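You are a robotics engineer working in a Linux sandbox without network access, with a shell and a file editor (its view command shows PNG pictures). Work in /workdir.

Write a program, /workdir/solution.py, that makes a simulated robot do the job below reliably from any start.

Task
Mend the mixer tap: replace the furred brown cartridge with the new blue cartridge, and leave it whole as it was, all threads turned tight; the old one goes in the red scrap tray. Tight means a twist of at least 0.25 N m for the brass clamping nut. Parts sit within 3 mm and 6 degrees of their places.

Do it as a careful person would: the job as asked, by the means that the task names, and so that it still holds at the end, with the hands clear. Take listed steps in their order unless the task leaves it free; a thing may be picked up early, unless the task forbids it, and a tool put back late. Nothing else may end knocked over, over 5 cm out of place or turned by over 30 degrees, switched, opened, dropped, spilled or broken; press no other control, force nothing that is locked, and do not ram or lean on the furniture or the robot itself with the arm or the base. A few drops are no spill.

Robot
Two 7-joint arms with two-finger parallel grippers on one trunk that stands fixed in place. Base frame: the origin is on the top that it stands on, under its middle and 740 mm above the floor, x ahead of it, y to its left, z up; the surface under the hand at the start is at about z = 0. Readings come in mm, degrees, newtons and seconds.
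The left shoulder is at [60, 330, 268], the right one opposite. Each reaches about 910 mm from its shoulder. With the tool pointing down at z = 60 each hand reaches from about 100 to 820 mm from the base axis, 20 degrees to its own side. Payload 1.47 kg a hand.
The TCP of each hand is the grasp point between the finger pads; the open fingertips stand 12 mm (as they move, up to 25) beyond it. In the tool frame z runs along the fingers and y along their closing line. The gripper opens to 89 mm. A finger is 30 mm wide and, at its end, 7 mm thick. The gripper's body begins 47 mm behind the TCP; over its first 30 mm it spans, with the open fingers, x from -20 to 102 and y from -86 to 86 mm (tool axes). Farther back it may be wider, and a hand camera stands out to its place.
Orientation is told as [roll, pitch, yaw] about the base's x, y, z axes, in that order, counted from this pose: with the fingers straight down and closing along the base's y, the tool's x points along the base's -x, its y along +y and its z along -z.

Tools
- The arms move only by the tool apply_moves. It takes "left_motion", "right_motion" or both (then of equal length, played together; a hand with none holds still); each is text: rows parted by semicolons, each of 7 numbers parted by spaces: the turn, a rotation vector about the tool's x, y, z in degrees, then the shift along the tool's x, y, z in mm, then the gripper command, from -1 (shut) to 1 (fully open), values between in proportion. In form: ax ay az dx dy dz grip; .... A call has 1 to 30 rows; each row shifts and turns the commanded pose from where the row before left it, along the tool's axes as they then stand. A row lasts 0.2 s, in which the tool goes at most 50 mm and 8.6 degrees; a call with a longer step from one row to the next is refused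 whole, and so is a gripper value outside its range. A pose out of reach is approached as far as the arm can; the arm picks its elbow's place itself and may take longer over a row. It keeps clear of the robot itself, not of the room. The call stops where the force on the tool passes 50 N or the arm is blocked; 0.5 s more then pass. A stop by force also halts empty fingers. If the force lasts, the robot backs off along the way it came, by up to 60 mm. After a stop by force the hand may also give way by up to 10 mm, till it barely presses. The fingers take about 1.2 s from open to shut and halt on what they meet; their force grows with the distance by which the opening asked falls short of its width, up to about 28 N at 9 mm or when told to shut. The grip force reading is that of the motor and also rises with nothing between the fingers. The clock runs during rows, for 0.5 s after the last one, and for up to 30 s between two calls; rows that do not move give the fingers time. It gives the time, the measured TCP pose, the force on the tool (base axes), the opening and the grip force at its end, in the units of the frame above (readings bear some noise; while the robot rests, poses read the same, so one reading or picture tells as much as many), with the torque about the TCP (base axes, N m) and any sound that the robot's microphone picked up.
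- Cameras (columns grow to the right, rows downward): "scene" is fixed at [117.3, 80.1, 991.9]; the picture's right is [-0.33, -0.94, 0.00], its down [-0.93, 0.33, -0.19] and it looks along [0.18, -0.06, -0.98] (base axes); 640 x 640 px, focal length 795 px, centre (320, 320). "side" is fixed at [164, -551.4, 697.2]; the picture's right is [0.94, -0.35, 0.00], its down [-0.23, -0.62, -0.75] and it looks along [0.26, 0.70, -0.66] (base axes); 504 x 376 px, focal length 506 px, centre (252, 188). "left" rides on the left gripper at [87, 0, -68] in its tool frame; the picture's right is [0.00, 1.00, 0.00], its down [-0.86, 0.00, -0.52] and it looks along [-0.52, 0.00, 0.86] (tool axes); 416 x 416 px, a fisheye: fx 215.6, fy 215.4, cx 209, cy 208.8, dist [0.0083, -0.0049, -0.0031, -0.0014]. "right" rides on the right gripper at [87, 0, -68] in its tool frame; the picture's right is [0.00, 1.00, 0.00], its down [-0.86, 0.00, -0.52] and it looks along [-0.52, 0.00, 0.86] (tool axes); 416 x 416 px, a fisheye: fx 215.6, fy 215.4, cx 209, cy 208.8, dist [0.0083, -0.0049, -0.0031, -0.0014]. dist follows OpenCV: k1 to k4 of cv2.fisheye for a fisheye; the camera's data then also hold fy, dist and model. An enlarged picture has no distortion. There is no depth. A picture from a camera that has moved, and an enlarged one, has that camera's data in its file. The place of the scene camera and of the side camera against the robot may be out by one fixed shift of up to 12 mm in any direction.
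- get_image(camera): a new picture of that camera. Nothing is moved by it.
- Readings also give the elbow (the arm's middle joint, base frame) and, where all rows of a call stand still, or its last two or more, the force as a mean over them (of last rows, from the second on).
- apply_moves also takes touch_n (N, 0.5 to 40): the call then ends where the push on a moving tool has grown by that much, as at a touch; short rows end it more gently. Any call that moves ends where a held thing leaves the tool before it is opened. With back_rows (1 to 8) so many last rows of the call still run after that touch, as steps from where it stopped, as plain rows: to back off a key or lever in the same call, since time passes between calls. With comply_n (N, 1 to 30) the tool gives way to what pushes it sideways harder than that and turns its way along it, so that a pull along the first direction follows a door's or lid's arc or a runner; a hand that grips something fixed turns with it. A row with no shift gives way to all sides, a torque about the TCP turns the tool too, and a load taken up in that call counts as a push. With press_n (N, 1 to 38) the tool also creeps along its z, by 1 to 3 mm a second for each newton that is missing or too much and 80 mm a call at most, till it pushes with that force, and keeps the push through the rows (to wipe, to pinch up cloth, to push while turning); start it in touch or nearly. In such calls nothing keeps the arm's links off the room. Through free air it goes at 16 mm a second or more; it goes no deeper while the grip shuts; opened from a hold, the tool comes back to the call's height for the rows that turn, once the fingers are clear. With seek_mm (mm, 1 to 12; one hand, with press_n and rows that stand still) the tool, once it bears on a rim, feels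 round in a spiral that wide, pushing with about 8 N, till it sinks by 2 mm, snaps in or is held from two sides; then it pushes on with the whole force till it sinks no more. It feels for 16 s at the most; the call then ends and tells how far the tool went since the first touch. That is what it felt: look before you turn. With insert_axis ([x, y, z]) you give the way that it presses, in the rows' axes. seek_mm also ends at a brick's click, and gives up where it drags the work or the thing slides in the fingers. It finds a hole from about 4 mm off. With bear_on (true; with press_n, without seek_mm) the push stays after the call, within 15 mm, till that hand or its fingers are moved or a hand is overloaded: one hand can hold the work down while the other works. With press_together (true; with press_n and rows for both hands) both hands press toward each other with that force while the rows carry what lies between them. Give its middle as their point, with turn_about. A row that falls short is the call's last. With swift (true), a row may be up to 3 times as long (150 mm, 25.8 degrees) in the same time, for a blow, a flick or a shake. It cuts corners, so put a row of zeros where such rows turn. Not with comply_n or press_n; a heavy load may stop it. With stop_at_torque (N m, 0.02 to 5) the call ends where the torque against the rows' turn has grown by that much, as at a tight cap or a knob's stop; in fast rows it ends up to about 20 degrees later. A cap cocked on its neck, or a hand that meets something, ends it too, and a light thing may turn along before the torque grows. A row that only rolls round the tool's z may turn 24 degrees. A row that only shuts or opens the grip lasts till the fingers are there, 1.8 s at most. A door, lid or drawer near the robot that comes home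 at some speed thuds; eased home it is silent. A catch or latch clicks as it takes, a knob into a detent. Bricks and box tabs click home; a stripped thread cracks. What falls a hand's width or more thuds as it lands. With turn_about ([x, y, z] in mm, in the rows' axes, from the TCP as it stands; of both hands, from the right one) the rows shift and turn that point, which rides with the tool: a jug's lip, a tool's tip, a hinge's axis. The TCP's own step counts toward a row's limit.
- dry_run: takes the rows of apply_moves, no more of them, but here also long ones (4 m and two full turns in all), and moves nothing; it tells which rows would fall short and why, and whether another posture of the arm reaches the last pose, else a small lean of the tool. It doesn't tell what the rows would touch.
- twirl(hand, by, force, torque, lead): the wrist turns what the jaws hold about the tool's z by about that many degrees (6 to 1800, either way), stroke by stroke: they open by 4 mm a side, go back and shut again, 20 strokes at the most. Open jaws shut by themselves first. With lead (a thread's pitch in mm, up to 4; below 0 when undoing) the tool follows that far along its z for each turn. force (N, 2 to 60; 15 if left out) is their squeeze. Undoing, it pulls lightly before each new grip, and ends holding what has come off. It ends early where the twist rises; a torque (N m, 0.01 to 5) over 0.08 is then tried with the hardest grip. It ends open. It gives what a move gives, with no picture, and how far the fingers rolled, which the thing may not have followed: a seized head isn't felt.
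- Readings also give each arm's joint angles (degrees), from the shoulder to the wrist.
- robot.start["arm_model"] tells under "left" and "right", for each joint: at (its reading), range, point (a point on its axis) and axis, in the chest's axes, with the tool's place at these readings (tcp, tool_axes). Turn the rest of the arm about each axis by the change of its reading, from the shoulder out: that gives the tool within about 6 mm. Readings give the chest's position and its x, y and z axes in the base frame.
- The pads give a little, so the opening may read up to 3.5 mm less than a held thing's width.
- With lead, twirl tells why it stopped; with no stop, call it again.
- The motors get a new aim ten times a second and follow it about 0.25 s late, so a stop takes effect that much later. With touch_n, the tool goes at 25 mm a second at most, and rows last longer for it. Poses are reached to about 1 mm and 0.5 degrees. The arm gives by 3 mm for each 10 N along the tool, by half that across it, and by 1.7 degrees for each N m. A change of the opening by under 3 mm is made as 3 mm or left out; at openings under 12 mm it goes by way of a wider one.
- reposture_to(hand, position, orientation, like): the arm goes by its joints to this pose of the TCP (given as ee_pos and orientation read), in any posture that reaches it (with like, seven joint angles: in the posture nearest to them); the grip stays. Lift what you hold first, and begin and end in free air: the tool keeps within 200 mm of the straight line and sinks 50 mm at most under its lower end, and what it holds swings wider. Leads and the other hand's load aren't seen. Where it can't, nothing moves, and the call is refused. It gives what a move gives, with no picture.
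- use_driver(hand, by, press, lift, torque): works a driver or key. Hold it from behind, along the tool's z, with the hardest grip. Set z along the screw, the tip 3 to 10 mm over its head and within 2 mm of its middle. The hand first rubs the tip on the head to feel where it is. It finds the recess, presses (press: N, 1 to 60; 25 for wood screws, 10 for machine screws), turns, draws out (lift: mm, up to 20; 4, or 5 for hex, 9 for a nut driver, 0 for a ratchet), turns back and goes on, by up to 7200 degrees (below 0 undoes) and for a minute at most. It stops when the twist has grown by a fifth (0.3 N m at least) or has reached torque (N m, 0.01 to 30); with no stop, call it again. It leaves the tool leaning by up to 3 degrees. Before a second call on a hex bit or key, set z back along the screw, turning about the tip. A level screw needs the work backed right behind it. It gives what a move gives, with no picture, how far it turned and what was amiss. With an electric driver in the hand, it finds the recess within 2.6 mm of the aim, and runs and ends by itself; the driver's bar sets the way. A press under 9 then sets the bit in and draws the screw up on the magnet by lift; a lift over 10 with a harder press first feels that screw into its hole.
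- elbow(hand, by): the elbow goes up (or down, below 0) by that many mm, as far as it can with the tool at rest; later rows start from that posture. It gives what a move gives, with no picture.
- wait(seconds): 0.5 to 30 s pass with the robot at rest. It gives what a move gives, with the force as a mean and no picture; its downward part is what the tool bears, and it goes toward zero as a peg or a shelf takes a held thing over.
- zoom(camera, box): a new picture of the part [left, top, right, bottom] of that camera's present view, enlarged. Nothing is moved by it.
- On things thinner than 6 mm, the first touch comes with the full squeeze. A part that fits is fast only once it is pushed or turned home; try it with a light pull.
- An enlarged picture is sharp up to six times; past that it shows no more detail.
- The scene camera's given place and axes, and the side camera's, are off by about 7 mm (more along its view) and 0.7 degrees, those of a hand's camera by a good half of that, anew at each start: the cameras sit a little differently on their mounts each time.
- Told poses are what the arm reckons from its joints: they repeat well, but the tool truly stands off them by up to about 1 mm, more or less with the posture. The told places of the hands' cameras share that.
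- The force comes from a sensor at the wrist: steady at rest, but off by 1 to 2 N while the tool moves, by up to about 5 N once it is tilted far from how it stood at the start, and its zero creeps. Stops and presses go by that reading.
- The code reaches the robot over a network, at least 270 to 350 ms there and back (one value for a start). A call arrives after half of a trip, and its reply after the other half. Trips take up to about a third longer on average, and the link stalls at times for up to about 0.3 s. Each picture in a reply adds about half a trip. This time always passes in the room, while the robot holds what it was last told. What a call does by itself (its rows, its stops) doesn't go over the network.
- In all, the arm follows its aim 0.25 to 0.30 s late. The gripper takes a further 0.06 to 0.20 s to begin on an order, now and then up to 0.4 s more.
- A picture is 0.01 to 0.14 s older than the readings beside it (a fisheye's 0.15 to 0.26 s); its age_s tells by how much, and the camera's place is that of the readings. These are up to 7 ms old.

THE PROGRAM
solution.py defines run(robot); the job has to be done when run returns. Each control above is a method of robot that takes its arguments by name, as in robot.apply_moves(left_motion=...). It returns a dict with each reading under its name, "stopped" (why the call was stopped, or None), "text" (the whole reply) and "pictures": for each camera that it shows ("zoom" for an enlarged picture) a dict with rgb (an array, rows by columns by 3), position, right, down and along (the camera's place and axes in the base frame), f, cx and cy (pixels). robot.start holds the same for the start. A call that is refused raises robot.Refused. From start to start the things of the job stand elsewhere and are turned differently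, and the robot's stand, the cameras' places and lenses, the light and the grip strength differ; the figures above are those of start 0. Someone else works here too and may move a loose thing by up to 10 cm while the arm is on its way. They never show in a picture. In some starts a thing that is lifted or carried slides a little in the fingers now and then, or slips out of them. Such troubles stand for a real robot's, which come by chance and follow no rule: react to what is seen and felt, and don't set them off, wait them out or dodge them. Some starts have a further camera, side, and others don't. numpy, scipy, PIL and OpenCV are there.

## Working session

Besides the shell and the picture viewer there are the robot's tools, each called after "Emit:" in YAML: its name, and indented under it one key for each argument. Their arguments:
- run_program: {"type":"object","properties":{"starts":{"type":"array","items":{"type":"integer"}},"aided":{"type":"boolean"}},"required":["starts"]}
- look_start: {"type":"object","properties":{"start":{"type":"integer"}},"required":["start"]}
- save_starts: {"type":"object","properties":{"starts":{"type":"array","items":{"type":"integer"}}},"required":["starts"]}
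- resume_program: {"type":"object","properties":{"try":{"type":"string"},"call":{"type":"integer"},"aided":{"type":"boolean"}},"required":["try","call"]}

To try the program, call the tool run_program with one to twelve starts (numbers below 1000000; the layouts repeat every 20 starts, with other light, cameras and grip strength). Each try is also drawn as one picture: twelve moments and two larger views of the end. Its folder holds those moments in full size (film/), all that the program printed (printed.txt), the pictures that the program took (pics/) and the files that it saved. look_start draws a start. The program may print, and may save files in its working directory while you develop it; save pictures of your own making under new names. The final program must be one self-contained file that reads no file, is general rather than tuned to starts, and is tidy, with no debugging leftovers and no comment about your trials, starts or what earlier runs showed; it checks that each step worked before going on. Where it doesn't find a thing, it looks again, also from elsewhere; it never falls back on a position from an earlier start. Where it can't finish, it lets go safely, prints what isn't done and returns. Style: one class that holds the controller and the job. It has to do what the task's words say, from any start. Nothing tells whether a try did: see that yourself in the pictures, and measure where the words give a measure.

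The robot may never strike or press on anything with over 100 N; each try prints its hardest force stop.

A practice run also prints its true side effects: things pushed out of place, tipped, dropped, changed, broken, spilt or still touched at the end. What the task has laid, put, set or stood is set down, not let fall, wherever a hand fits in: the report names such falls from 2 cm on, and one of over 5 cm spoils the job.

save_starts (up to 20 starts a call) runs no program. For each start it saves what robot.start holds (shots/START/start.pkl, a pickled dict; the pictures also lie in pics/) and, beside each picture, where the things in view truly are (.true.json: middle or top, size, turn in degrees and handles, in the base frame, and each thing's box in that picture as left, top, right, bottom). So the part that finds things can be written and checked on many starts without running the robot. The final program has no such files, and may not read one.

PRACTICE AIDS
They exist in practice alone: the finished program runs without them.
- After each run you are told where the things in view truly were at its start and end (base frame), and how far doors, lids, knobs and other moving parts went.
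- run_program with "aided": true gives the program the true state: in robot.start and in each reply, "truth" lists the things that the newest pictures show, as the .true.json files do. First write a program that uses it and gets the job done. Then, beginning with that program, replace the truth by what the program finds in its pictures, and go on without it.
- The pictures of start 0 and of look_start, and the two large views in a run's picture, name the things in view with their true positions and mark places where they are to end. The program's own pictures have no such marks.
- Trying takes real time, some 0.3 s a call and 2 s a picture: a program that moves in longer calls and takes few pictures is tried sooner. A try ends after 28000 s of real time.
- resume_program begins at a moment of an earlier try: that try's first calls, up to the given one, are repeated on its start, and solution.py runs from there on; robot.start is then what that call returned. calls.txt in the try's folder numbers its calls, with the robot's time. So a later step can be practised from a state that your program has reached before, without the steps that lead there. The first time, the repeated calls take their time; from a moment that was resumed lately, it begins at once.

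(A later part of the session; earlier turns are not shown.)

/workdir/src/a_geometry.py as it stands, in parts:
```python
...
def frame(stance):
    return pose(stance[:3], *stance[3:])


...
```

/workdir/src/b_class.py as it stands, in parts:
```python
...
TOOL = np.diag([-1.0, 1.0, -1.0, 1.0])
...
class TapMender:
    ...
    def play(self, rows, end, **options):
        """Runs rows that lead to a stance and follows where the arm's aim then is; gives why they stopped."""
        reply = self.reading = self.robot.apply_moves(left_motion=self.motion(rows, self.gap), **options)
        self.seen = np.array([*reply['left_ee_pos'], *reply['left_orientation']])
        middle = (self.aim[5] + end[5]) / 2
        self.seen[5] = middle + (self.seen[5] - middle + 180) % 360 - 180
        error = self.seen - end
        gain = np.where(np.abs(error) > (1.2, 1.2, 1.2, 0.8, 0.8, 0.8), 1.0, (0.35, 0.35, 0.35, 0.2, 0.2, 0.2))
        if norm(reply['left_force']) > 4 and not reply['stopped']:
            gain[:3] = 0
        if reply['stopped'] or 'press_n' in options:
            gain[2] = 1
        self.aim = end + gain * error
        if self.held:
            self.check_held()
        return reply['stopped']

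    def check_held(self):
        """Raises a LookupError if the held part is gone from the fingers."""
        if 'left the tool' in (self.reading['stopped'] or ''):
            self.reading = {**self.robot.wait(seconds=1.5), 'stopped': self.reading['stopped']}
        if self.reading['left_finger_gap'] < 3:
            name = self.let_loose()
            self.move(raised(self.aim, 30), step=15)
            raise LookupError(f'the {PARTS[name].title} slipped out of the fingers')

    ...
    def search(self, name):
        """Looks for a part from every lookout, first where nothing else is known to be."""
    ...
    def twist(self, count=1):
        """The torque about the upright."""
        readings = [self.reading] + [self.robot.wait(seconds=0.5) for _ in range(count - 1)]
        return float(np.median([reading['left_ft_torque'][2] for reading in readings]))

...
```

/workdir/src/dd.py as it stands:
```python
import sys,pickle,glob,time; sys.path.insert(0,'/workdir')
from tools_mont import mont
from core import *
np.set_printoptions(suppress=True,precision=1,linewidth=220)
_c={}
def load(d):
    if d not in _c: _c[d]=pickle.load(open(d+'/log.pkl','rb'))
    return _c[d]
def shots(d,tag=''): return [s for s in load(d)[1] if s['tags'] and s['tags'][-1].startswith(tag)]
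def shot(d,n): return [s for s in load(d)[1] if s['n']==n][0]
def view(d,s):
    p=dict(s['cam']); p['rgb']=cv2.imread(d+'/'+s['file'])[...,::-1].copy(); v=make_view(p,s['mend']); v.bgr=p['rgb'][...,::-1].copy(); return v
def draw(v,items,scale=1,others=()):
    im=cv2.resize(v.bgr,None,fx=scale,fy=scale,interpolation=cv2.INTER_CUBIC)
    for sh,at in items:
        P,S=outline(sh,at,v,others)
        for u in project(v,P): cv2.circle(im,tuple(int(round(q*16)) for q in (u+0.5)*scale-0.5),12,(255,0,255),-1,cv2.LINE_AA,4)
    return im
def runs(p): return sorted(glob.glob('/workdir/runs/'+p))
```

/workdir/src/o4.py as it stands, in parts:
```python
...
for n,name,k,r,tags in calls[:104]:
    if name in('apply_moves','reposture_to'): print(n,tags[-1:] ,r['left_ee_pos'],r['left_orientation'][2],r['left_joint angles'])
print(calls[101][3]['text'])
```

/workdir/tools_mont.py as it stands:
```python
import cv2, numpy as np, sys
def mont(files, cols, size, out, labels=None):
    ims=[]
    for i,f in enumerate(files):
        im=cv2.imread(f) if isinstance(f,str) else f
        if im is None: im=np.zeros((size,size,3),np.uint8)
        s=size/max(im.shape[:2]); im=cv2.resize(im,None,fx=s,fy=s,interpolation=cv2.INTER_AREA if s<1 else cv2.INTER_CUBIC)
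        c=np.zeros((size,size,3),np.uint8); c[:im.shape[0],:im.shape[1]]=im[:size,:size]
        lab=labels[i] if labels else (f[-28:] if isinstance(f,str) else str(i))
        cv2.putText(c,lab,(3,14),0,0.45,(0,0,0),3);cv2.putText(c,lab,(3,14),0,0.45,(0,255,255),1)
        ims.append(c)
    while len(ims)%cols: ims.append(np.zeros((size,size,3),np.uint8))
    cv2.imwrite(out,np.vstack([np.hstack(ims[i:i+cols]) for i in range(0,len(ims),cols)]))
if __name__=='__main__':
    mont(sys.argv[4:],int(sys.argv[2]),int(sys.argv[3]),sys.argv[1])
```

```bash
cd /workdir/src; cat > o5.py <<'E'
from dd import *
np.set_printoptions(precision=1)
for d in runs('020_start[012]'):
    calls,_=load(d); print(d)
    for i,(n,name,k,r,tags) in enumerate(calls):
        if name=='apply_moves' and k.get('touch_n')==4 and calls[i-1][1]=='apply_moves' and calls[i-2][1]=='zoom':
            rows=np.array([[float(x) for x in row.split()] for row in k['left_motion'].split(';')])
            prev=calls[i-1][3]; H=frame([*prev['left_ee_pos'],*prev['left_orientation']])@TOOL
            cmd=H[:3,:3]@rows[:,3:6].sum(0); got=np.subtract(r['left_ee_pos'],prev['left_ee_pos'])
            print(n,'gap',r['left_finger_gap'],'cmd',cmd,'got',got,'drift',got[:2]-cmd[:2]*got[2]/cmd[2],'F',r['left_force'],'dori',np.subtract(r['left_orientation'],prev['left_orientation']), (r['stopped'] or '')[-60:] if n<50 else '')
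E
python o5.py | cut -c1-200; python - <<'E'
import pickle
c,_=pickle.load(open('/workdir/runs/020_start0/log.pkl','rb'))
for x in c[157:160]: print(x[0],x[1],x[3]['stopped'])
E
```

```text
/workdir/runs/020_start0
43 gap 18.8 cmd [ -0.1  -0.2 -14.8] got [ 0.3 -0.6 -4.9] drift [ 0.3 -0.5] F [-0.3, -0.2, 1.4] dori [0. 0. 0.] ose now lies on the row's line, as far along as the tool got
51 gap 18.8 cmd [  0.   -0.1 -14.9] got [ 0.3 -0.5 -4.7] drift [ 0.3 -0.5] F [-0.3, -0.2, 1.1] dori [ 0.   0.  -0.1] 
59 gap 18.8 cmd [  0.    0.3 -15. ] got [ 0.9  0.2 -5.8] drift [0.9 0.1] F [0.4, 0.4, 0.3] dori [ 0.  -0.1  0. ] 
67 gap 18.8 cmd [  0.    0.  -15.1] got [  0.   -0.8 -10.1] drift [-0.  -0.8] F [-0.5, -1.0, 0.9] dori [-0.1 -0.1 -0.1] 
74 gap 18.8 cmd [  0.   -0.  -15.1] got [ 0.4  0.1 -5.4] drift [0.4 0.1] F [-0.2, 0.2, 1.2] dori [0.1 0.  0. ] 
101 gap 41.5 cmd [  0.   -0.2 -24.1] got [ 0.  -0.6 -6. ] drift [-0.  -0.5] F [-0.4, -0.3, -1.2] dori [0. 0. 0.] 
109 gap 41.5 cmd [  0.1  -0.3 -23.9] got [ 0.1  0.2 -6.1] drift [0.1 0.3] F [-0.4, -0.2, -1.0] dori [0.2 0.1 0. ] 
117 gap 41.5 cmd [  0.1  -0.1 -24.1] got [  0.2  -0.1 -18.3] drift [ 0.2 -0. ] F [-0.4, 0.0, 0.4] dori [0.5 0.3 0. ] 
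124 gap 41.5 cmd [ -0.2  -0.1 -24.1] got [ 0.  -1.  -7.4] drift [ 0. -1.] F [-0.9, -1.3, 0.0] dori [0. 0. 0.] 
132 gap 41.5 cmd [ -0.2   0.2 -24.1] got [ 0.2  0.2 -8.4] drift [0.3 0.1] F [1.1, 0.6, -1.5] dori [0. 0. 0.] 
159 gap 36.0 cmd [  0.3   0.1 -38.1] got [  0.6  -0.2 -20.7] drift [ 0.4 -0.3] F [-0.2, -0.2, 0.4] dori [ 0.  -0.1  0. ] 
167 gap 36.0 cmd [  0.2  -0.1 -38.1] got [  0.2  -0.5 -20.7] drift [ 0.1 -0.5] F [-0.3, 0.0, 0.9] dori [ 0.   0.1 -0.1] 
175 gap 36.0 cmd [ -0.    0.  -37.9] got [  0.7  -0.3 -20.2] drift [ 0.7 -0.3] F [-0.1, -0.2, 0.8] dori [ 0.4 -0.2 -0.1] 
183 gap 36.0 cmd [ -0.1  -0.2 -38. ] got [  0.3  -0.9 -20.8] drift [ 0.3 -0.8] F [-0.6, -1.0, 0.1] dori [0. 0. 0.] 
191 gap 36.0 cmd [  0.1  -0.3 -38. ] got [  0.6  -0.1 -20.6] drift [0.5 0. ] F [-0.3, -0.2, 0.8] dori [0. 0. 0.] 
218 gap 54.8 cmd [  0.1  -0.1 -79. ] got [ -0.9   0.4 -73.9] drift [-1.   0.5] F [-1.0, 0.5, 1.2] dori [0.1 0.1 0. ] 
225 gap 54.8 cmd [ -0.1  -0.3 -79.1] got [ -1.    0.2 -47.1] drift [-0.9  0.4] F [-0.4, 0.1, 0.9] dori [0. 0. 0.] 
233 gap 54.8 cmd [ -0.1  -0.1 -78.9] got [ -0.1  -0.2 -47. ] drift [-0.1 -0.1] F [-0.4, -0.3, 0.5] dori [-0.1  0.   0. ] 
241 gap 54.8 cmd [  0.2  -0.3 -79. ] got [  0.6  -0.5 -46.9] drift [ 0.5 -0.3] F [-0.1, -0.4, 1.1] dori [ 0.  -0.1  0. ] 
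249 gap 54.8 cmd [ -0.3   0.1 -79.1] got [ -0.7   0.3 -47.2] drift [-0.5  0.2] F [-0.2, 0.0, 0.5] dori [-0.1  0.   0. ] 
294 gap 42.3 cmd [  0.1  -0.7 -75.2] got [  0.3  -0.6 -44.4] drift [ 0.3 -0.2] F [-0.9, 0.0, 0.7] dori [-0.1  0.   0. ] 
302 gap 42.3 cmd [ -0.2   0.1 -75. ] got [  0.7  -0.4 -63.1] drift [ 0.9 -0.5] F [-0.6, 0.1, 0.7] dori [-0.1  0.   0. ] 
309 gap 42.3 cmd [  0.1   0.2 -75.1] got [  1.1  -0.5 -44.5] drift [ 1.1 -0.6] F [-0.3, 0.3, 0.7] dori [ 0.4 -0.2  0.1] 
317 gap 42.3 cmd [ -0.3  -0.  -75.2] got [  0.3  -0.4 -44.8] drift [ 0.5 -0.4] F [-0.8, 0.4, 0.5] dori [ 0.  -0.1  0. ] 
325 gap 42.3 cmd [ -0.    0.5 -75. ] got [  0.7   0.  -43.7] drift [ 0.7 -0.3] F [-0.8, 0.0, 0.4] dori [ 0.  -0.1  0. ] 
353 gap 20.9 cmd [ -0.2   0.2 -29.4] got [ -0.1   0.4 -25.6] drift [0.  0.2] F [-1.0, 0.5, 1.1] dori [-0.5 -0.2  0.1] 
360 gap 20.9 cmd [  0.    0.1 -29.1] got [ 0.6  0.1 -5.3] drift [0.6 0.1] F [-0.4, 0.0, 0.8] dori [0. 0. 0.] 
368 gap 20.9 cmd [ -0.1   0.1 -29.1] got [  0.7   0.5 -24.8] drift [0.8 0.4] F [0.2, 0.0, 0.9] dori [-0.5 -0.1  0. ] 
375 gap 20.9 cmd [  0.2  -0.  -29.3] got [ 0.5 -0.1 -6. ] drift [ 0.5 -0.1] F [-0.7, -0.1, 0.8] dori [ 0.   0.1 -0.1] 
383 gap 20.9 cmd [  0.3  -0.1 -29.3] got [ 0.8  0.2 -5.2] drift [0.8 0.2] F [-0.5, -0.1, 0.6] dori [0. 0. 0.] 
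/workdir/runs/020_start1
43 gap 18.7 cmd [  0.   -0.  -15.1] got [ -0.2  -0.1 -10.3] drift [-0.2 -0.1] F [0.2, 0.3, 0.8] dori [0. 0. 0.] ose now lies on the row's line, as far along as the tool got
50 gap 18.7 cmd [  0.1   0.2 -15.2] got [ 0.  -0.3 -5.9] drift [-0.  -0.4] F [0.4, 0.1, 1.2] dori [0. 0. 0.] 
58 gap 18.7 cmd [ -0.1  -0.2 -15. ] got [ 1.1 -0.5 -9.9] drift [ 1.2 -0.4] F [0.7, 0.5, 0.9] dori [0.1 0.  0. ] 
65 gap 18.7 cmd [  0.    0.1 -14.9] got [ 0.  -0.5 -5.6] drift [-0.  -0.5] F [0.4, -1.0, 0.5] dori [-0.1  0.   0. ] 
73 gap 18.7 cmd [  0.   -0.1 -14.9] got [ 0.5 -0.4 -5. ] drift [ 0.5 -0.4] F [0.2, 0.1, 0.8] dori [-0.1  0.   0. ] 
100 gap 41.7 cmd [  0.2  -0.1 -24. ] got [ 0.2 -0.5 -6.9] drift [ 0.1 -0.5] F [0.1, 0.1, -1.1] dori [-0.1  0.   0. ] 
109 gap 41.7 cmd [  0.1  -0.  -24. ] got [ 0.8  0.2 -6.9] drift [0.8 0.2] F [0.3, -0.1, -1.2] dori [-0.1  0.   0.1] 
118 gap 41.7 cmd [  0.2   0.1 -24.1] got [ 1.3 -0.2 -7.6] drift [ 1.2 -0.2] F [0.9, 0.0, 0.6] dori [-0.1 -0.1  0. ] 
127 gap 41.7 cmd [  0.2   0.1 -24.1] got [ 0.3 -1.  -8.9] drift [ 0.2 -1.1] F [2.4, -3.7, -2.9] dori [-0.2 -0.1  0. ] 
135 gap 41.7 cmd [  0.   -0.1 -24.2] got [ 1.2 -0.4 -8.4] drift [ 1.2 -0.4] F [2.5, 0.5, -0.1] dori [ 0.1 -0.1  0.1] 
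163 gap 35.9 cmd [  0.2  -0.1 -38.1] got [  0.   -1.  -35.2] drift [-0.1 -0.9] F [0.3, 0.4, 0.9] dori [ 0.   0.  -0.1] 
170 gap 35.9 cmd [  0.1  -0.2 -38.1] got [  0.5  -0.2 -21. ] drift [ 0.5 -0.1] F [0.1, 0.8, 0.8] dori [ 0.  -0.1  0. ] 
178 gap 35.9 cmd [ -0.1  -0.3 -38. ] got [ -0.1  -0.6 -20.6] drift [-0.  -0.4] F [0.2, 0.3, 1.0] dori [0.1 0.  0. ] 
186 gap 35.9 cmd [  0.2   0.1 -38.2] got [  0.1  -0.6 -21.7] drift [-0.  -0.7] F [0.3, 0.2, 0.7] dori [0. 0. 0.] 
194 gap 35.9 cmd [  0.1  -0.2 -38.1] got [ -0.3  -0.7 -21.5] drift [-0.4 -0.6] F [0.5, 0.2, 1.1] dori [ 0.   0.  -0.1] 
221 gap 55.0 cmd [  0.5  -0.1 -79.1] got [  0.1  -0.9 -47.9] drift [-0.2 -0.8] F [0.5, 0.4, 0.9] dori [0.1 0.1 0. ] 
229 gap 55.0 cmd [  0.2  -0.2 -79.1] got [  0.2   0.  -47.9] drift [0.1 0.1] F [1.1, 1.0, -0.2] dori [ 0.  -0.1 -0.1] 
238 gap 55.0 cmd [ -0.   -0.  -79.2] got [  0.4  -0.2 -47.7] drift [ 0.4 -0.2] F [1.6, 0.6, -0.6] dori [ 0.  -0.1  0. ] 
247 gap 55.0 cmd [  0.3   0.3 -79. ] got [  0.4   0.2 -46.7] drift [0.2 0. ] F [0.5, 0.2, 0.6] dori [-0.1 -0.1  0. ] 
255 gap 55.0 cmd [ -0.7  -0.2 -79. ] got [  0.2  -0.8 -47.7] drift [ 0.6 -0.7] F [0.4, 0.3, 0.8] dori [ 0.1 -0.3  0. ] 
307 gap 42.5 cmd [  0.   -0.3 -74.9] got [  0.4  -0.4 -62.6] drift [ 0.4 -0.1] F [0.3, 0.5, 0.5] dori [0. 0. 0.] 
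314 gap 42.5 cmd [ -0.2   0.1 -75. ] got [  0.4  -0.5 -62.6] drift [ 0.6 -0.6] F [0.2, 1.0, 0.9] dori [0. 0. 0.] 
321 gap 42.5 cmd [ -0.3   0.1 -74.8] got [  0.9  -0.6 -43.6] drift [ 1.  -0.7] F [0.5, 0.9, 0.6] dori [0. 0. 0.] 
329 gap 42.5 cmd [  0.3   0.  -75. ] got [  0.3  -0.1 -44.5] drift [ 0.1 -0.1] F [0.2, 0.8, 0.5] dori [ 0.   0.  -0.1] 
337 gap 42.5 cmd [ -0.   -0.1 -75.1] got [  0.6  -0.4 -44.8] drift [ 0.6 -0.3] F [0.4, 0.5, 0.8] dori [ 0.  -0.1 -0.1] 
365 gap 20.7 cmd [ -0.2  -0.  -29.6] got [-0.9  0.2 -8.5] drift [-0.8  0.2] F [-0.5, 1.3, 0.3] dori [0. 0. 0.] 
374 gap 20.7 cmd [  0.1   0.  -29.3] got [-0.1  0.5 -6.6] drift [-0.1  0.5] F [0.3, 0.9, 0.7] dori [-0.1  0.   0. ] 
382 gap 20.7 cmd [  0.1  -0.  -29.3] got [ 0.5 -0.2 -7.2] drift [ 0.5 -0.2] F [0.5, 1.1, 0.6] dori [0. 0. 0.] 
390 gap 20.7 cmd [ -0.1  -0.1 -29.5] got [ 0.2 -0.4 -7. ] drift [ 0.2 -0.4] F [0.4, 1.2, 0.9] dori [0. 0. 0.] 
398 gap 20.7 cmd [  0.1   0.1 -29.2] got [-0.1  0.  -6.9] drift [-0.1 -0. ] F [0.5, 1.2, 0.7] dori [0. 0. 0.] 
/workdir/runs/020_start2
44 gap 18.8 cmd [ -0.2  -0.1 -14.9] got [-0.1 -0.4 -4.5] drift [-0.1 -0.4] F [-0.2, -0.2, 1.2] dori [0. 0. 0.] ose now lies on the row's line, as far along as the tool got
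52 gap 18.8 cmd [  0.    0.1 -14.8] got [ 0.5  0.4 -5.6] drift [0.5 0.4] F [-0.1, 0.9, 0.6] dori [-0.1 -0.3  0.1] 
60 gap 18.8 cmd [ -0.   -0.1 -15.2] got [ 0.8 -0.4 -9.7] drift [ 0.8 -0.3] F [1.0, 0.2, 0.9] dori [0.  0.1 0. ] 
67 gap 18.8 cmd [  0.3  -0.2 -14.9] got [ 1.3 -0.9 -4.7] drift [ 1.2 -0.9] F [-0.3, -0.2, 1.2] dori [0. 0. 0.] 
75 gap 18.8 cmd [  0.2  -0.1 -15.1] got [ 2.2 -0.7 -6.1] drift [ 2.1 -0.7] F [1.5, -0.1, -0.6] dori [0. 0. 0.] 
102 gap 41.5 cmd [  0.2  -0.2 -24.2] got [-0.1 -0.5 -5.6] drift [-0.2 -0.5] F [-0.9, -0.7, -0.4] dori [ 0.   0.1 -0.1] 
110 gap 41.5 cmd [ -0.2  -0.1 -24.1] got [-0.5  0.2 -6.6] drift [-0.4  0.2] F [-1.2, -0.3, -0.6] dori [0.  0.2 0. ] 
118 gap 41.5 cmd [ -0.1  -0.3 -24.3] got [  0.5  -0.6 -18.8] drift [ 0.6 -0.4] F [0.0, -0.2, 0.8] dori [0.  0.1 0. ] 
125 gap 41.5 cmd [  0.3  -0.  -24.3] got [ 1.  -1.1 -6.6] drift [ 0.9 -1.1] F [-0.5, -1.2, 0.3] dori [-0.1  0.   0. ] 
133 gap 41.5 cmd [ -0.   -0.1 -24.3] got [  0.5   0.2 -17.8] drift [0.5 0.3] F [0.2, -0.6, 1.1] dori [0. 0. 0.] 
159 gap 36.0 cmd [  0.1   0.2 -38.2] got [  0.1   0.4 -34.6] drift [0.  0.2] F [-0.6, 0.0, 0.8] dori [0. 0. 0.] 
166 gap 36.0 cmd [ -0.2  -0.  -38. ] got [ -0.3   0.2 -20.3] drift [-0.2  0.2] F [-0.5, 0.0, 0.7] dori [0.1 0.  0. ] 
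174 gap 36.0 cmd [  0.   -0.1 -38.1] got [  0.6  -0.3 -20.5] drift [ 0.6 -0.2] F [3.3, -1.2, -0.9] dori [-0.1 -0.2  0.1] 
182 gap 36.0 cmd [  0.3  -0.  -37.9] got [  1.3   0.  -20.2] drift [1.1 0. ] F [-0.3, -0.4, 0.8] dori [0.  0.1 0.1] 
190 gap 36.0 cmd [ -0.1  -0.2 -38.3] got [  1.2  -0.9 -21. ] drift [ 1.2 -0.8] F [-0.3, -0.1, 0.7] dori [0. 0. 0.] 
217 gap 54.8 cmd [ -0.3  -0.4 -78.9] got [ -0.4   0.2 -73.3] drift [-0.1  0.6] F [-0.6, -0.2, 0.8] dori [0.1 0.  0. ] 
224 gap 54.8 cmd [  0.4   0.1 -79.2] got [  0.1  -0.3 -47.5] drift [-0.1 -0.4] F [-0.4, -0.7, 1.0] dori [0.1 0.  0. ] 
232 gap 54.8 cmd [  0.1   0.1 -79.1] got [  0.7   0.2 -73.4] drift [0.6 0.1] F [0.6, -0.5, 1.0] dori [ 0.   0.  -0.1] 
239 gap 54.8 cmd [  0.1   0.4 -79. ] got [  0.4   0.5 -46.6] drift [0.3 0.3] F [-0.3, -0.9, 0.5] dori [0.  0.1 0. ] 
248 gap 54.8 cmd [  0.    0.5 -79. ] got [ -0.2  -0.4 -47. ] drift [-0.2 -0.7] F [-0.1, -0.7, 0.3] dori [0. 0. 0.] 
293 gap 42.5 cmd [ -0.1  -0.2 -74.9] got [  0.5   0.1 -43.5] drift [0.6 0.2] F [-0.3, -0.5, 0.7] dori [0.  0.  0.1] 
301 gap 42.5 cmd [  0.3   0.1 -75.2] got [  0.5   0.3 -43.7] drift [0.3 0.2] F [-0.2, -0.4, 0.7] dori [0.  0.1 0.1] 
309 gap 42.5 cmd [ -0.2   0.  -75.3] got [  0.5  -0.5 -44.8] drift [ 0.6 -0.5] F [-0.1, -0.2, 0.7] dori [0. 0. 0.] 
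317 gap 42.5 cmd [ -0.   -0.2 -75.3] got [  0.5  -0.3 -44.8] drift [ 0.5 -0.2] F [0.5, -0.4, 0.5] dori [0. 0. 0.] 
325 gap 42.5 cmd [ -0.1   0.  -75.2] got [ -0.3  -0.4 -44.1] drift [-0.2 -0.4] F [-0.1, -0.6, 0.5] dori [0.  0.  0.1] 
353 gap 20.8 cmd [  0.    0.2 -29.4] got [  0.9   0.4 -26.9] drift [0.9 0.2] F [0.5, -0.5, 0.8] dori [0.  0.1 0. ] 
360 gap 20.8 cmd [ -0.1   0.1 -29.2] got [-0.4  0.1 -6.3] drift [-0.4  0.1] F [0.2, -0.6, 0.5] dori [0. 0. 0.] 
368 gap 20.8 cmd [  0.1  -0.2 -29.5] got [ 0.1 -0.2 -6.7] drift [ 0.1 -0.1] F [0.0, -0.4, 0.5] dori [ 0.   0.1 -0.1] 
376 gap 20.8 cmd [  0.1   0.  -29.5] got [-0.4  0.  -6.2] drift [-0.4 -0. ] F [-0.1, -0.5, 0.5] dori [0.  0.1 0. ] 
384 gap 20.8 cmd [  0.1   0.1 -29.3] got [-0.1 -0.1 -5.1] drift [-0.1 -0.1] F [0.0, -0.5, 0.5] dori [0. 0. 0.] 
158 apply_moves None
159 apply_moves stopped in row 9 (left hand): the force on the tool changed by as much as was asked; the commanded pose now lies on the row's line, as far along as the tool got
160 apply_moves None
```

```bash
cd /workdir/src; cat > o6.py <<'E'
from dd import *
import re
np.set_printoptions(precision=1)
for d in runs('020_start[01]'):
    calls,_=load(d); print(d)
    L={int(l[:4]):l for l in open(d+'/log.txt') if 'OFFSET' in l}
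    for i,(n,name,k,r,tags) in enumerate(calls):
        if name=='apply_moves' and k.get('press_n') in (6,8) and n in L:
            free=calls[i-2][3]; F=np.subtract(r['left_force'],free['left_force']); T=np.subtract(r['left_ft_torque'],free['left_ft_torque'])*1000
            nm=L[n].split()[4]; e=re.search(r'\[(.*?)\]',L[n]).group(0)
            top={'cap':168,'lever':152,'ring':136,'dome':150,'nut':136,'old':94}[nm]; pz=top-r['left_ee_pos'][2]
            p=np.array([pz*F[0]-T[1],T[0]+pz*F[1]])/F[2]
            mv=re.search(r"moved', array\((\[.*?\])",L[n]).group(1)
            print(n,nm,'e',e,'moved',mv,'F',F,'T',T,'pz %.0f'%pz,'contact',p)
E
python o6.py | cut -c1-200
```

```text
/workdir/runs/020_start0
44 cap e [1.6 0.5] moved [ 0.6, -0.5] F [-0.4  0.7  8.1] T [60. 60.  0.] pz -27 contact [-6.1  5.1]
52 cap e [-0.  -0.9] moved [ 0.2, -0.5] F [-0.3  0.4  7.6] T [ 70. -10.  10.] pz -27 contact [2.4 7.8]
60 cap e [-1.5 -0.5] moved [ 1.1, -0.1] F [0.4 1.6 8.2] T [70.  0.  0.] pz -22 contact [-1.1  4.2]
75 cap e [-2.4  0. ] moved [1.4, 0.4] F [2.9 2.  0.8] T [  70. -110.    0.] pz -22 contact [56.3 31.5]
102 lever e [0.9 0.4] moved [-0.6, -0.2] F [-5.2  0.3  6.7] T [-10. 170.  40.] pz -26 contact [-5.3 -2.6]
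110 lever e [-0.1 -1. ] moved [0.6, 0.3] F [-3.   3.5  8.6] T [ 80. 130.  30.] pz -26 contact [-6.  -1.3]
125 lever e [0.1 2.4] moved [ 0.1, -0.9] F [-3.9 -1.1  7.5] T [-10. 180.  30.] pz -25 contact [-10.9   2.4]
133 lever e [-1.6 -0.2] moved [1.3, 0.3] F [-0.8  3.3 10. ] T [ 10. 130.  10.] pz -14 contact [-11.9  -3.7]
160 ring e [ 0.7 -0.1] moved [ 0.6, -0.9] F [-1.5 -0.1  8.2] T [100.  90.  40.] pz -28 contact [-5.9 12.5]
168 ring e [-0.2 -1.4] moved [ 1.1, -1.2] F [-1.1 -0.1  7.8] T [10. 90. 10.] pz -28 contact [-7.7  1.6]
176 ring e [-1.7 -0.3] moved [ 1.3, -1.3] F [-1.5 -0.6  8.3] T [70. 60. 20.] pz -27 contact [-2.3 10.4]
184 ring e [-0.   2.4] moved [ 1. , -0.4] F [-1.6 -2.7  1.2] T [-80.  20.   0.] pz -15 contact [  3.7 -32.2]
192 ring e [-2.5  0.5] moved [ 1.1, -0.1] F [-1.2 -0.8  5.8] T [30. 20.  0.] pz -28 contact [2.2 9. ]
226 dome e [ 0.5 -0.8] moved [-0.3,  0.2] F [-2.5  2.3  8.1] T [280.  20.  20.] pz 3 contact [-3.3 35.4]
234 dome e [-1.3 -0. ] moved [-0.1, -0.7] F [-0.8  1.4  7. ] T [210. -50.  40.] pz 3 contact [ 6.8 30.6]
242 dome e [-0.1  2.6] moved [ 1. , -0.3] F [-0.1  1.9  6.8] T [-120.  100.  -20.] pz 3 contact [-14.7 -16.8]
250 dome e [-1.8  0.1] moved [ 0.3, -0.3] F [-2.9  1.   8.4] T [230. -60.  50.] pz 3 contact [ 6.  27.8]
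295 nut e [1.7 0.3] moved [ 1. , -0.5] F [-1.1  0.3  6.3] T [-10. 100.   0.] pz -8 contact [-14.5  -2. ]
310 nut e [-1.4 -0. ] moved [ 1.9, -0.8] F [0.3 0.6 7.9] T [  0. -50. -10.] pz -8 contact [ 6.  -0.6]
318 nut e [0.4 2.4] moved [ 1.2, -0.2] F [-1.1  0.7  6.7] T [-40.  30. -20.] pz -8 contact [-3.2 -6.8]
326 nut e [-2.4 -0.5] moved [ 1.3, -1. ] F [-1.6  1.   8.5] T [100. -70.  10.] pz -8 contact [ 9.7 10.9]
361 old e [-0.4 -1.6] moved [ 0.9, -1.1] F [-0.7  1.6  6.8] T [ 10.  30. -10.] pz -68 contact [  2.6 -14.6]
376 old e [-0.6  2.3] moved [ 0.8, -1. ] F [ 2.  -1.5  1.1] T [-120. -170.    0.] pz -66 contact [ 35.1 -19.5]
384 old e [-2.9  0.3] moved [1. , 0.1] F [0.2 1.8 6.8] T [ 20.  60. -20.] pz -68 contact [-10.8 -15. ]
/workdir/runs/020_start1
51 cap e [-0.2 -1.6] moved [ 0.2, -0.8] F [-0.2 -0.3  6.1] T [ 60. -10.   0.] pz -27 contact [ 2.5 11.2]
66 cap e [0.1 2.1] moved [ 0.5, -1.1] F [-0.1 -1.7  3.9] T [-50.  40.  10.] pz -23 contact [-9.7 -2.9]
74 cap e [-2.4  0.2] moved [ 0.8, -0.6] F [-0.4  0.6  5.8] T [ 10. -20.  10.] pz -27 contact [ 5.3 -1.1]
128 lever e [-0.5  1.8] moved [ 0.1, -1.8] F [ 0.3 -0.6 -0.2] T [-10.   0.  10.] pz -15 contact [23.   4.1]
171 ring e [-0.2 -0.7] moved [0.3, 0.5] F [-0.4  0.2  4.5] T [ 30. -50.   0.] pz -28 contact [13.6  5.4]
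179 ring e [-1.3  0.4] moved [ 0.1, -0.3] F [-1.1  0.6  4.9] T [130. -30.  20.] pz -27 contact [12.3 23.2]
187 ring e [-0.3  2.2] moved [ 0.4, -1. ] F [-0.2 -0.8  3.8] T [-50. -20. -20.] pz -27 contact [ 6.7 -7.4]
195 ring e [-2.5  0.4] moved [ 0.1, -0.5] F [-0.1 -0.6  4.2] T [ 50.   0. -20.] pz -27 contact [ 0.7 15.8]
222 dome e [0.8 0.3] moved [-0.2, -0.7] F [-0.2 -0.3  4.5] T [80. 70.  0.] pz 3 contact [-15.7  17.6]
248 dome e [-0.5  2. ] moved [ 0.4, -0.1] F [-0.1 -0.1  4.3] T [-110.  -20.  -10.] pz 3 contact [  4.6 -25.6]
256 dome e [-2.1  0.3] moved [ 0.1, -0.2] F [-1.1  0.4  6.5] T [-10. -80.  10.] pz 3 contact [11.7 -1.3]
322 nut e [-1.3  0. ] moved [ 0.6, -0.5] F [0.2 0.3 4.9] T [ 30. -20.  10.] pz -9 contact [3.7 5.6]
330 nut e [-0.2  2.2] moved [ 0.9, -1. ] F [-1.   0.7  4.9] T [-30.  50. -20.] pz -9 contact [-8.3 -7.5]
338 nut e [-1.8  0.1] moved [ 1.5, -0.8] F [-0.9  0.1  6.6] T [ 10. -50.   0.] pz -9 contact [8.8 1.4]
375 old e [-0.1 -1.2] moved [0.6, 0.3] F [-0.9  0.9  6.1] T [-10.  80. -20.] pz -68 contact [ -3.1 -11.7]
383 old e [-1.9  0.3] moved [ 0.3, -0. ] F [-0.4 -0.2  4.2] T [30. 30.  0.] pz -69 contact [-0.6 10.4]
391 old e [-0.   2.5] moved [ 0.6, -0.2] F [-0.2  0.   4.5] T [ 30.  80. -10.] pz -68 contact [-14.7   6.7]
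399 old e [-2.5  0.1] moved [ 0. , -0.2] F [-1.   1.2  5.2] T [ 40. 170. -10.] pz -69 contact [-19.5  -8.2]
```

```bash
cd /workdir; for s in 5 7; do sed -n '/put_on nut/,/put_on dome/p' runs/019_start$s/log.txt | cut -c1-190; done
```

```text
 202    put_on nut t 340.9
 209      examine nut spot [374.2 394.1] w 0.71 at [373.2 394.   24.6] tilt 0 | ERR [-0.8 -0.  -0.4] yaw 0 truetilt 0 age 0 (2.4s)
 210      choose_grip nut plain True width 42.5 stance [373.2 394.   40.3   0.    0.  188.1] (0.0s)
 213    . {'touch_n': 6} [372.3, 394.0, 40.5] [-0.2, 0.0, -172.1] F [0.0, 0.3, 0.2] Tz 0.0 gap 57.6  
 215      enter nut t 366.4
 218        measure_grasp nut True w 0.74 rel [ -1.6  -0.1 -29.6] tilt 0.2 yaw -180 at [302.9 185.9 207. ] tilt 0 | ERR [-0.1 -0.1  1. ] yaw 0 truetilt 0 age 0 (0.4s)
 219        measure_tap nut w 0.44 [302.8 184.7   0.2] yaw 179.6 | true [281.0, 185.0, 52.0] -90.0 (0.1s)
 222      . {'touch_n': 4} [304.2, 183.4, 121.0] [0.2, -0.2, -102.7] F [2.6, 1.5, -1.3] Tz -0.03 gap 42.5 the force on the tool changed by as much 
 222      screw_tight nut t 382.2
 223      . {'press_n': 4, 'stop_at_torque': 0.35} [306.0, 185.0, 120.0] [0.0, -0.5, 10.1] F [4.1, 7.0, 2.2] Tz 0.03 gap 42.5  
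 226        twist  -0.01 yaw 249.8 (0.0s)
 228      . {'press_n': 4, 'stop_at_torque': 0.35} [305.5, 185.0, 120.3] [-0.1, -0.2, 10.1] F [6.0, 0.1, 1.6] Tz 0.01 gap 42.5  
 231        twist  0.00 yaw 249.9 (0.0s)
 233      . {'press_n': 4, 'stop_at_torque': 0.35} [305.3, 184.9, 119.6] [-0.1, -0.5, 9.7] F [7.5, 1.2, 0.2] Tz 0.04 gap 42.5  
 236        twist  0.00 yaw 309.5 (0.0s)
 238      . {'press_n': 4, 'stop_at_torque': 0.35} [303.8, 184.6, 118.9] [-0.1, 0.0, 9.8] F [0.9, -1.6, 2.8] Tz 0.01 gap 42.5  
 241        twist  0.00 yaw 309.9 (0.0s)
 243      . {'press_n': 4, 'stop_at_torque': 0.35} [304.6, 185.2, 118.7] [0.2, 0.5, -118.0] F [0.8, -0.9, -0.2] Tz -0.49 gap 42.5 the torque grew by the amount asked; the 
 247        twist nut -0.23 yaw 242.0 (0.0s)
 252        twist nut 0.31 yaw 242.5 (0.0s)
 257        twist nut 0.28 yaw 241.1 (0.0s)
 262        twist nut 0.33 yaw 239.5 (0.0s)
 267        twist nut 0.19 yaw 238.4 (0.0s)
 272        twist nut 0.51 yaw 237.0 (0.0s)
 278          measure_tap  w 0.69 [302.9 184.3   0.2] yaw -180.0 | true [281.0, 185.0, 52.0] -90.0 (0.1s)
 278        find_on_tap nut w 0.61 rel [-0.3 -0.2 86.5] at [303.3 184.6 101.2] tilt 0 | ERR [-0.7 -0.4  1.2] yaw 0 truetilt 0 age 0 (0.4s)
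 278      misfit nut 0.5 true [86.0, 115.0] (0.4s)
 278    put_on dome t 491.3
 207    put_on nut t 326.9
 214      examine nut spot [375.9 101.6] w 0.68 at [375.8 102.   24.6] tilt 0 | ERR [-0.2 -0.  -0.4] yaw 1 truetilt 0 age 0 (2.6s)
 215      choose_grip nut plain True width 42.5 stance [375.8 102.   40.3   0.    0.  215.8] (0.0s)
 218    . {'touch_n': 6} [376.0, 101.4, 39.6] [-0.1, 0.0, -144.5] F [-0.1, -0.3, 0.6] Tz -0.01 gap 58.0  
 220      enter nut t 348.6
 223        measure_grasp nut True w 0.70 rel [  0.9   0.6 -28.7] tilt 0.4 yaw 180 at [255.   84.2 208.1] tilt 1 | ERR [0.  0.2 1.1] yaw -0 truetilt 0 age 0 (0.4s)
 224        measure_tap nut w 0.44 [253.9  84.8   0.2] yaw -179.7 | true [231.0, 85.0, 52.0] -90.0 (0.1s)
 227      . {'touch_n': 4} [254.1, 85.3, 123.8] [0.4, -0.3, -102.5] F [-0.2, 0.1, 1.3] Tz 0.0 gap 42.4 the force on the tool changed by as much 
 227      screw_tight nut t 363.0
 228      . {'press_n': 4, 'stop_at_torque': 0.35} [254.2, 85.3, 119.4] [-0.2, -0.1, 10.0] F [1.0, 1.4, 3.1] Tz 0.02 gap 42.4  
 231        twist  -0.01 yaw 310.1 (0.0s)
 233      . {'press_n': 4, 'stop_at_torque': 0.35} [255.0, 85.1, 117.9] [0.1, -0.1, 10.2] F [2.4, 4.1, 2.8] Tz 0.04 gap 42.4  
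 236        twist  -0.01 yaw 249.8 (0.0s)
 238      . {'press_n': 4, 'stop_at_torque': 0.35} [255.4, 85.0, 116.3] [0.1, -0.1, 10.2] F [6.4, 0.4, 0.6] Tz -0.01 gap 42.4  
 241        twist  -0.01 yaw 249.9 (0.0s)
 243      . {'press_n': 4, 'stop_at_torque': 0.35} [254.9, 85.3, 115.3] [0.1, -0.2, 9.9] F [3.3, -1.9, 0.4] Tz -0.03 gap 42.4  
 246        twist  0.00 yaw 309.9 (0.0s)
 248      . {'press_n': 4, 'stop_at_torque': 0.35} [254.5, 85.0, 114.8] [-0.2, 0.2, -161.9] F [0.4, 0.5, 0.6] Tz -0.54 gap 42.4 the torque grew by the amount asked; the 
 252        twist nut -0.22 yaw 198.1 (0.0s)
 257        twist nut 0.17 yaw 198.9 (0.0s)
 262        twist nut 0.19 yaw 197.1 (0.0s)
 267        twist nut 0.46 yaw 195.9 (0.0s)
 273          measure_tap  w 0.71 [254.5  84.4   0.2] yaw -179.8 | true [231.0, 85.0, 52.0] -90.0 (0.1s)
 273        find_on_tap nut w 0.57 rel [-0.1 -0.4 87. ] at [254.7  84.7 101.8] tilt 0 | ERR [-0.3 -0.3  1.8] yaw -1 truetilt 0 age 0 (0.4s)
 273      misfit nut 1.0 true [86.0, 115.0] (0.4s)
 273    put_on dome t 454.3
```

```bash
cd /workdir; sed -n '5,200p' runs/020_start19/log.txt | awk '$1<300' | cut -c1-200 | grep -v "landing\|set_down"
```

```text
  29      examine new spot [156.  34.] w 0.68 at [131.6  30.2  16.2] tilt 90 | ERR [-0.4 -0.8  0.2] yaw 0 truetilt 90 age 0 (2.7s)
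  35    examine new spot [131.6  30.2] w 0.60 at [131.3  29.7  15.8] tilt 91 | ERR [-0.7 -1.3 -0.2] yaw 0 truetilt 90 age 0 (2.7s)
  36    choose_grip new plain False width 30 stance [148.8  27.5  33.8 -11.1  -1.6 180.7] lean (6.04902160574695, array([ 0., -5.])) (0.3s)
  40  . {'touch_n': 5} [149.5, 27.7, 33.9] [-11.2, -1.6, -179.4] F [-0.1, -0.1, -0.1] Tz 0.0 gap 45.5  
  47      measure_grasp new True w 0.61 rel [-21.4  -0.2 -17.5] tilt 92.8 yaw 88 at [373.  266.9 122.9] tilt 88 | ERR [ 0.  -1.1  0.9] yaw 0 truetilt 87 age 0 (0.4s)
  51    . {'touch_n': 3} [393.5, 269.2, 45.2] [0.1, -4.8, -179.1] F [0.2, 0.1, 0.5] Tz 0.0 gap 30.1 the force on the tool changed by as much 
  60    examine new spot [374.3 267.6] w 0.65 at [374.  245.5  23.8] tilt 92 | ERR [-0.  -0.5 -0.2] yaw 0 truetilt 90 age 0 (2.7s)
  61    choose_grip new plain False width 30 stance [375.7 249.2  43.6  -7.3 -10.8   2.1] lean (3.8387031761970625, array([ 0., 75.])) (0.3s)
  64  . {'touch_n': 5} [375.4, 249.6, 43.1] [-7.1, -10.8, 2.0] F [-0.4, -0.1, -0.1] Tz -0.02 gap 45.5  
  70      measure_grasp new True w 0.60 rel [ 33.2   0.4 -26.2] tilt 79.6 yaw -105 at [372.8 267.8 144.8] tilt 4 | ERR [-2.2 -0.2  0.8] yaw -5 truetilt 4 age 0 (0.4s)
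  74    . {'touch_n': 3} [384.7, 287.3, 50.3] [0.4, 75.2, 60.5] F [-0.3, 0.1, 0.8] Tz 0.06 gap 29.7 the force on the tool changed by as much 
  84    examine new spot [374.5 268.6] w 0.70 at [377.2 272.7  49. ] tilt 0 | ERR [-0.8  1.7  0. ] yaw 1 truetilt 0 age 0 (2.7s)
  85    choose_grip new plain True width 21 stance [377.  274.4  77.7   0.    0.   96.5] (0.0s)
  87  . {'touch_n': 5} [377.0, 274.9, 77.8] [0.1, -0.2, 96.5] F [-0.3, -0.2, -0.1] Tz 0.0 gap 36.4  
  89  == FETCHED new
  95  == DROPPED new [497.0, 273.0, 14.0] 90
  99    examine new spot [390.8 250.3] w 0.00 NONE true [497.0, 273.0, 14.0] 90 (2.1s)
  99    search new t 175.9
 109      examine new spot [498. 292.] w 0.61 at [497.2 272.3  14.3] tilt 91 | ERR [ 0.2 -0.7  0.3] yaw 0 truetilt 90 age 0 (3.6s)
 110    choose_grip new plain False width 21 stance [495.2 249.6  35.8  -7.6   8.9 260.9] lean (5.98790770472529, array([-5.,  5.])) (0.7s)
 114  . {'touch_n': 5} [497.4, 246.4, 59.0] [-7.5, 9.0, -99.0] F [-0.4, 0.1, 0.4] Tz 0.01 gap 37.1 the force on the tool changed by as much 
 125    examine new spot [497.2 272.3] w 0.65 at [498.5 272.1  14.3] tilt 92 | ERR [-0.5  0.1  0.3] yaw 0 truetilt 90 age 0 (3.5s)
 126    choose_grip new plain False width 21 stance [496.  251.1  36.3 -11.7  63.7 251.8] lean (2.584730836533185, array([  0., -25.])) (0.6s)
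 130  . {'touch_n': 5} [493.2, 219.2, 51.5] [-11.2, 64.0, -108.0] F [-1.4, 0.1, 1.4] Tz -0.06 gap 37.1 the force on the tool changed by as much 
 142    examine new spot [498.5 272.1] w 0.55 at [496.  271.8  13.6] tilt 93 | ERR [-3.  -0.2 -0.4] yaw 0 truetilt 90 age 0 (3.5s)
 143    choose_grip new plain False width 30 stance [498.7 277.6  33.6  -4.2  67.6 257.7] lean (2.420566731248723, array([ -0., -25.])) (0.6s)
 147  . {'touch_n': 5} [494.8, 246.2, 49.3] [0.9, 66.7, -97.8] F [-1.2, -0.2, 1.4] Tz -0.07 gap 45.5 the force on the tool changed by as much 
 158    examine new spot [496.  271.8] w 0.58 at [498.7 272.8  14.1] tilt 91 | ERR [-0.3  0.8  0.1] yaw 0 truetilt 90 age 0 (3.4s)
 159    choose_grip new plain False width 30 stance [498.7 289.8  37.4  -1.9  -6.5  82.7] lean (5.888380200142431, array([ 0., -5.])) (0.6s)
 162  . {'touch_n': 5} [498.8, 289.3, 37.6] [-1.9, -6.7, 82.7] F [-0.2, 0.0, 0.1] Tz 0.0 gap 45.5  
 168      measure_grasp new True w 0.63 rel [ 20.    0.6 -25.8] tilt 83.4 yaw -93 at [374.  269.  118.3] tilt 89 | ERR [-0.  -0.   0.3] yaw 0 truetilt 89 age 0 (0.4s)
 172    . {'touch_n': 3} [375.2, 285.4, 47.9] [0.0, -4.9, 82.7] F [-0.6, 0.5, 1.4] Tz 0.01 gap 29.7 the force on the tool changed by as much 
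 181    examine new spot [374.  268.5] w 0.65 at [374.5 268.7  24.1] tilt 91 | ERR [-2.5  1.7  0.1] yaw 0 truetilt 90 age 0 (2.6s)
 182    choose_grip new plain False width 21 stance [369.8 240.3  44.5   0.3 -12.4  82.6] lean (3.3534090108247043, array([-0., 75.])) (0.3s)
 185  . {'touch_n': 5} [369.6, 240.4, 44.9] [0.4, -12.6, 82.7] F [-0.2, 0.0, 0.1] Tz 0.01 gap 37.1  
 191      measure_grasp new True w 0.67 rel [ 62.2   0.3 -33.7] tilt 78.6 yaw -96 at [374.  268.4 144.1] tilt 4 | ERR [-2.  -0.6 -0.9] yaw 3 truetilt 3 age 0 (0.4s)
 195    . {'touch_n': 3} [382.9, 286.1, 78.2] [0.3, 75.2, 60.5] F [0.0, 0.1, 0.5] Tz 0.05 gap 20.6 the force on the tool changed by as much 
 205    examine new spot [374.2 268.3] w 0.63 at [376.7 272.4  49. ] tilt 0 | ERR [-0.3  2.4  0. ] yaw -1 truetilt 0 age 0 (2.8s)
 206    choose_grip new plain True width 21 stance [375.9 273.9  77.7   0.    0.  119.6] (0.0s)
 208  . {'touch_n': 5} [375.6, 273.2, 78.1] [0.0, -0.2, 119.7] F [-0.1, -0.3, 0.0] Tz 0.0 gap 37.1  
 210  == FETCHED new
 218  == DROPPED new [381.0, 184.0, 24.0] 90
 218    take_off new t 392.4
 224      examine new spot [373.7 243.8] w 0.34 at [390.3 225.7  24. ] tilt 90 | ERR [ 9.3 41.7  0. ] yaw 0 truetilt 90 age 0 (2.7s)
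 224      search new t 404.3
 236        examine new spot [390. 208.] w 0.61 at [383.9 184.7  23.9] tilt 90 | ERR [ 2.9  0.7 -0.1] yaw 0 truetilt 90 age 0 (2.9s)
 237      choose_grip new plain False width 30 stance [387.2 213.3  47.4   5.4   0.3 256.6] lean (5.8777453075129875, array([0., 0.])) (0.3s)
 241    . {'touch_n': 5} [387.0, 213.4, 47.3] [5.3, 0.4, -103.4] F [0.0, -0.2, 0.1] Tz 0.0 gap 45.8  
 247        measure_grasp new True w 0.64 rel [ -9.   -0.1 -22.3] tilt 89.9 yaw 90 at [374.  266.6 119.4] tilt 90 | ERR [ 1.  -0.4 -0.6] yaw 0 truetilt 90 age 0 (0.4s)
 251      . {'touch_n': 3} [376.2, 298.2, 47.0] [10.0, 0.0, -103.5] F [-0.3, 0.0, 1.9] Tz 0.0 gap 29.7 the force on the tool changed by as much 
 260      examine new spot [374.1 267.8] w 0.58 at [372.7 268.8  23.8] tilt 92 | ERR [-0.3  1.8 -0.2] yaw 0 truetilt 90 age 0 (2.6s)
 261      choose_grip new plain False width 30 stance [377.9 275.6  45.6   6.5 -17.1  75.2] lean (3.5222279801537004, array([ 0., 70.])) (0.3s)
 264    . {'touch_n': 5} [378.1, 275.1, 45.7] [6.7, -17.0, 75.0] F [0.0, -0.2, 0.4] Tz 0.03 gap 46.5  
 271        measure_grasp new True w 0.61 rel [ 23.4   0.3 -28.2] tilt 73.9 yaw 110 at [374.2 268.2 146. ] tilt 4 | ERR [-1.8  0.2 -1. ] yaw 1 truetilt 4 age 0 (0.4s)
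 275      . {'touch_n': 3} [386.4, 286.7, 42.0] [-0.3, 69.9, 59.7] F [-0.1, 0.1, 0.7] Tz 0.03 gap 29.7 the force on the tool changed by as much 
 284      examine new spot [374.  267.9] w 0.65 at [377.3 271.2  49. ] tilt 0 | ERR [0.3 1.2 0. ] yaw -0 truetilt 0 age 0 (2.7s)
 285      choose_grip new plain True width 21 stance [378.9 271.9  77.7   0.    0.   22.7] (0.0s)
 287    . {'touch_n': 5} [378.5, 271.7, 77.7] [0.0, -0.1, 22.7] F [0.0, 0.0, -0.1] Tz 0.01 gap 37.1  
 293        measure_grasp new True w 0.79 rel [ -0.7  -0.1 -68.1] tilt 1.0 yaw 180 at [373.3 268.1 143.9] tilt 1 | ERR [-0.7  1.1 -0.1] yaw -1 truetilt 0 age 0 (0.4s)
 297      . {'touch_n': 3} [377.1, 270.0, 77.9] [0.4, 1.1, 22.7] F [-0.2, 0.3, 0.4] Tz 0.01 gap 20.6 the force on the tool changed by as much 
 299  == PARKED new [374.0, 268.0, 49.0] 0
```

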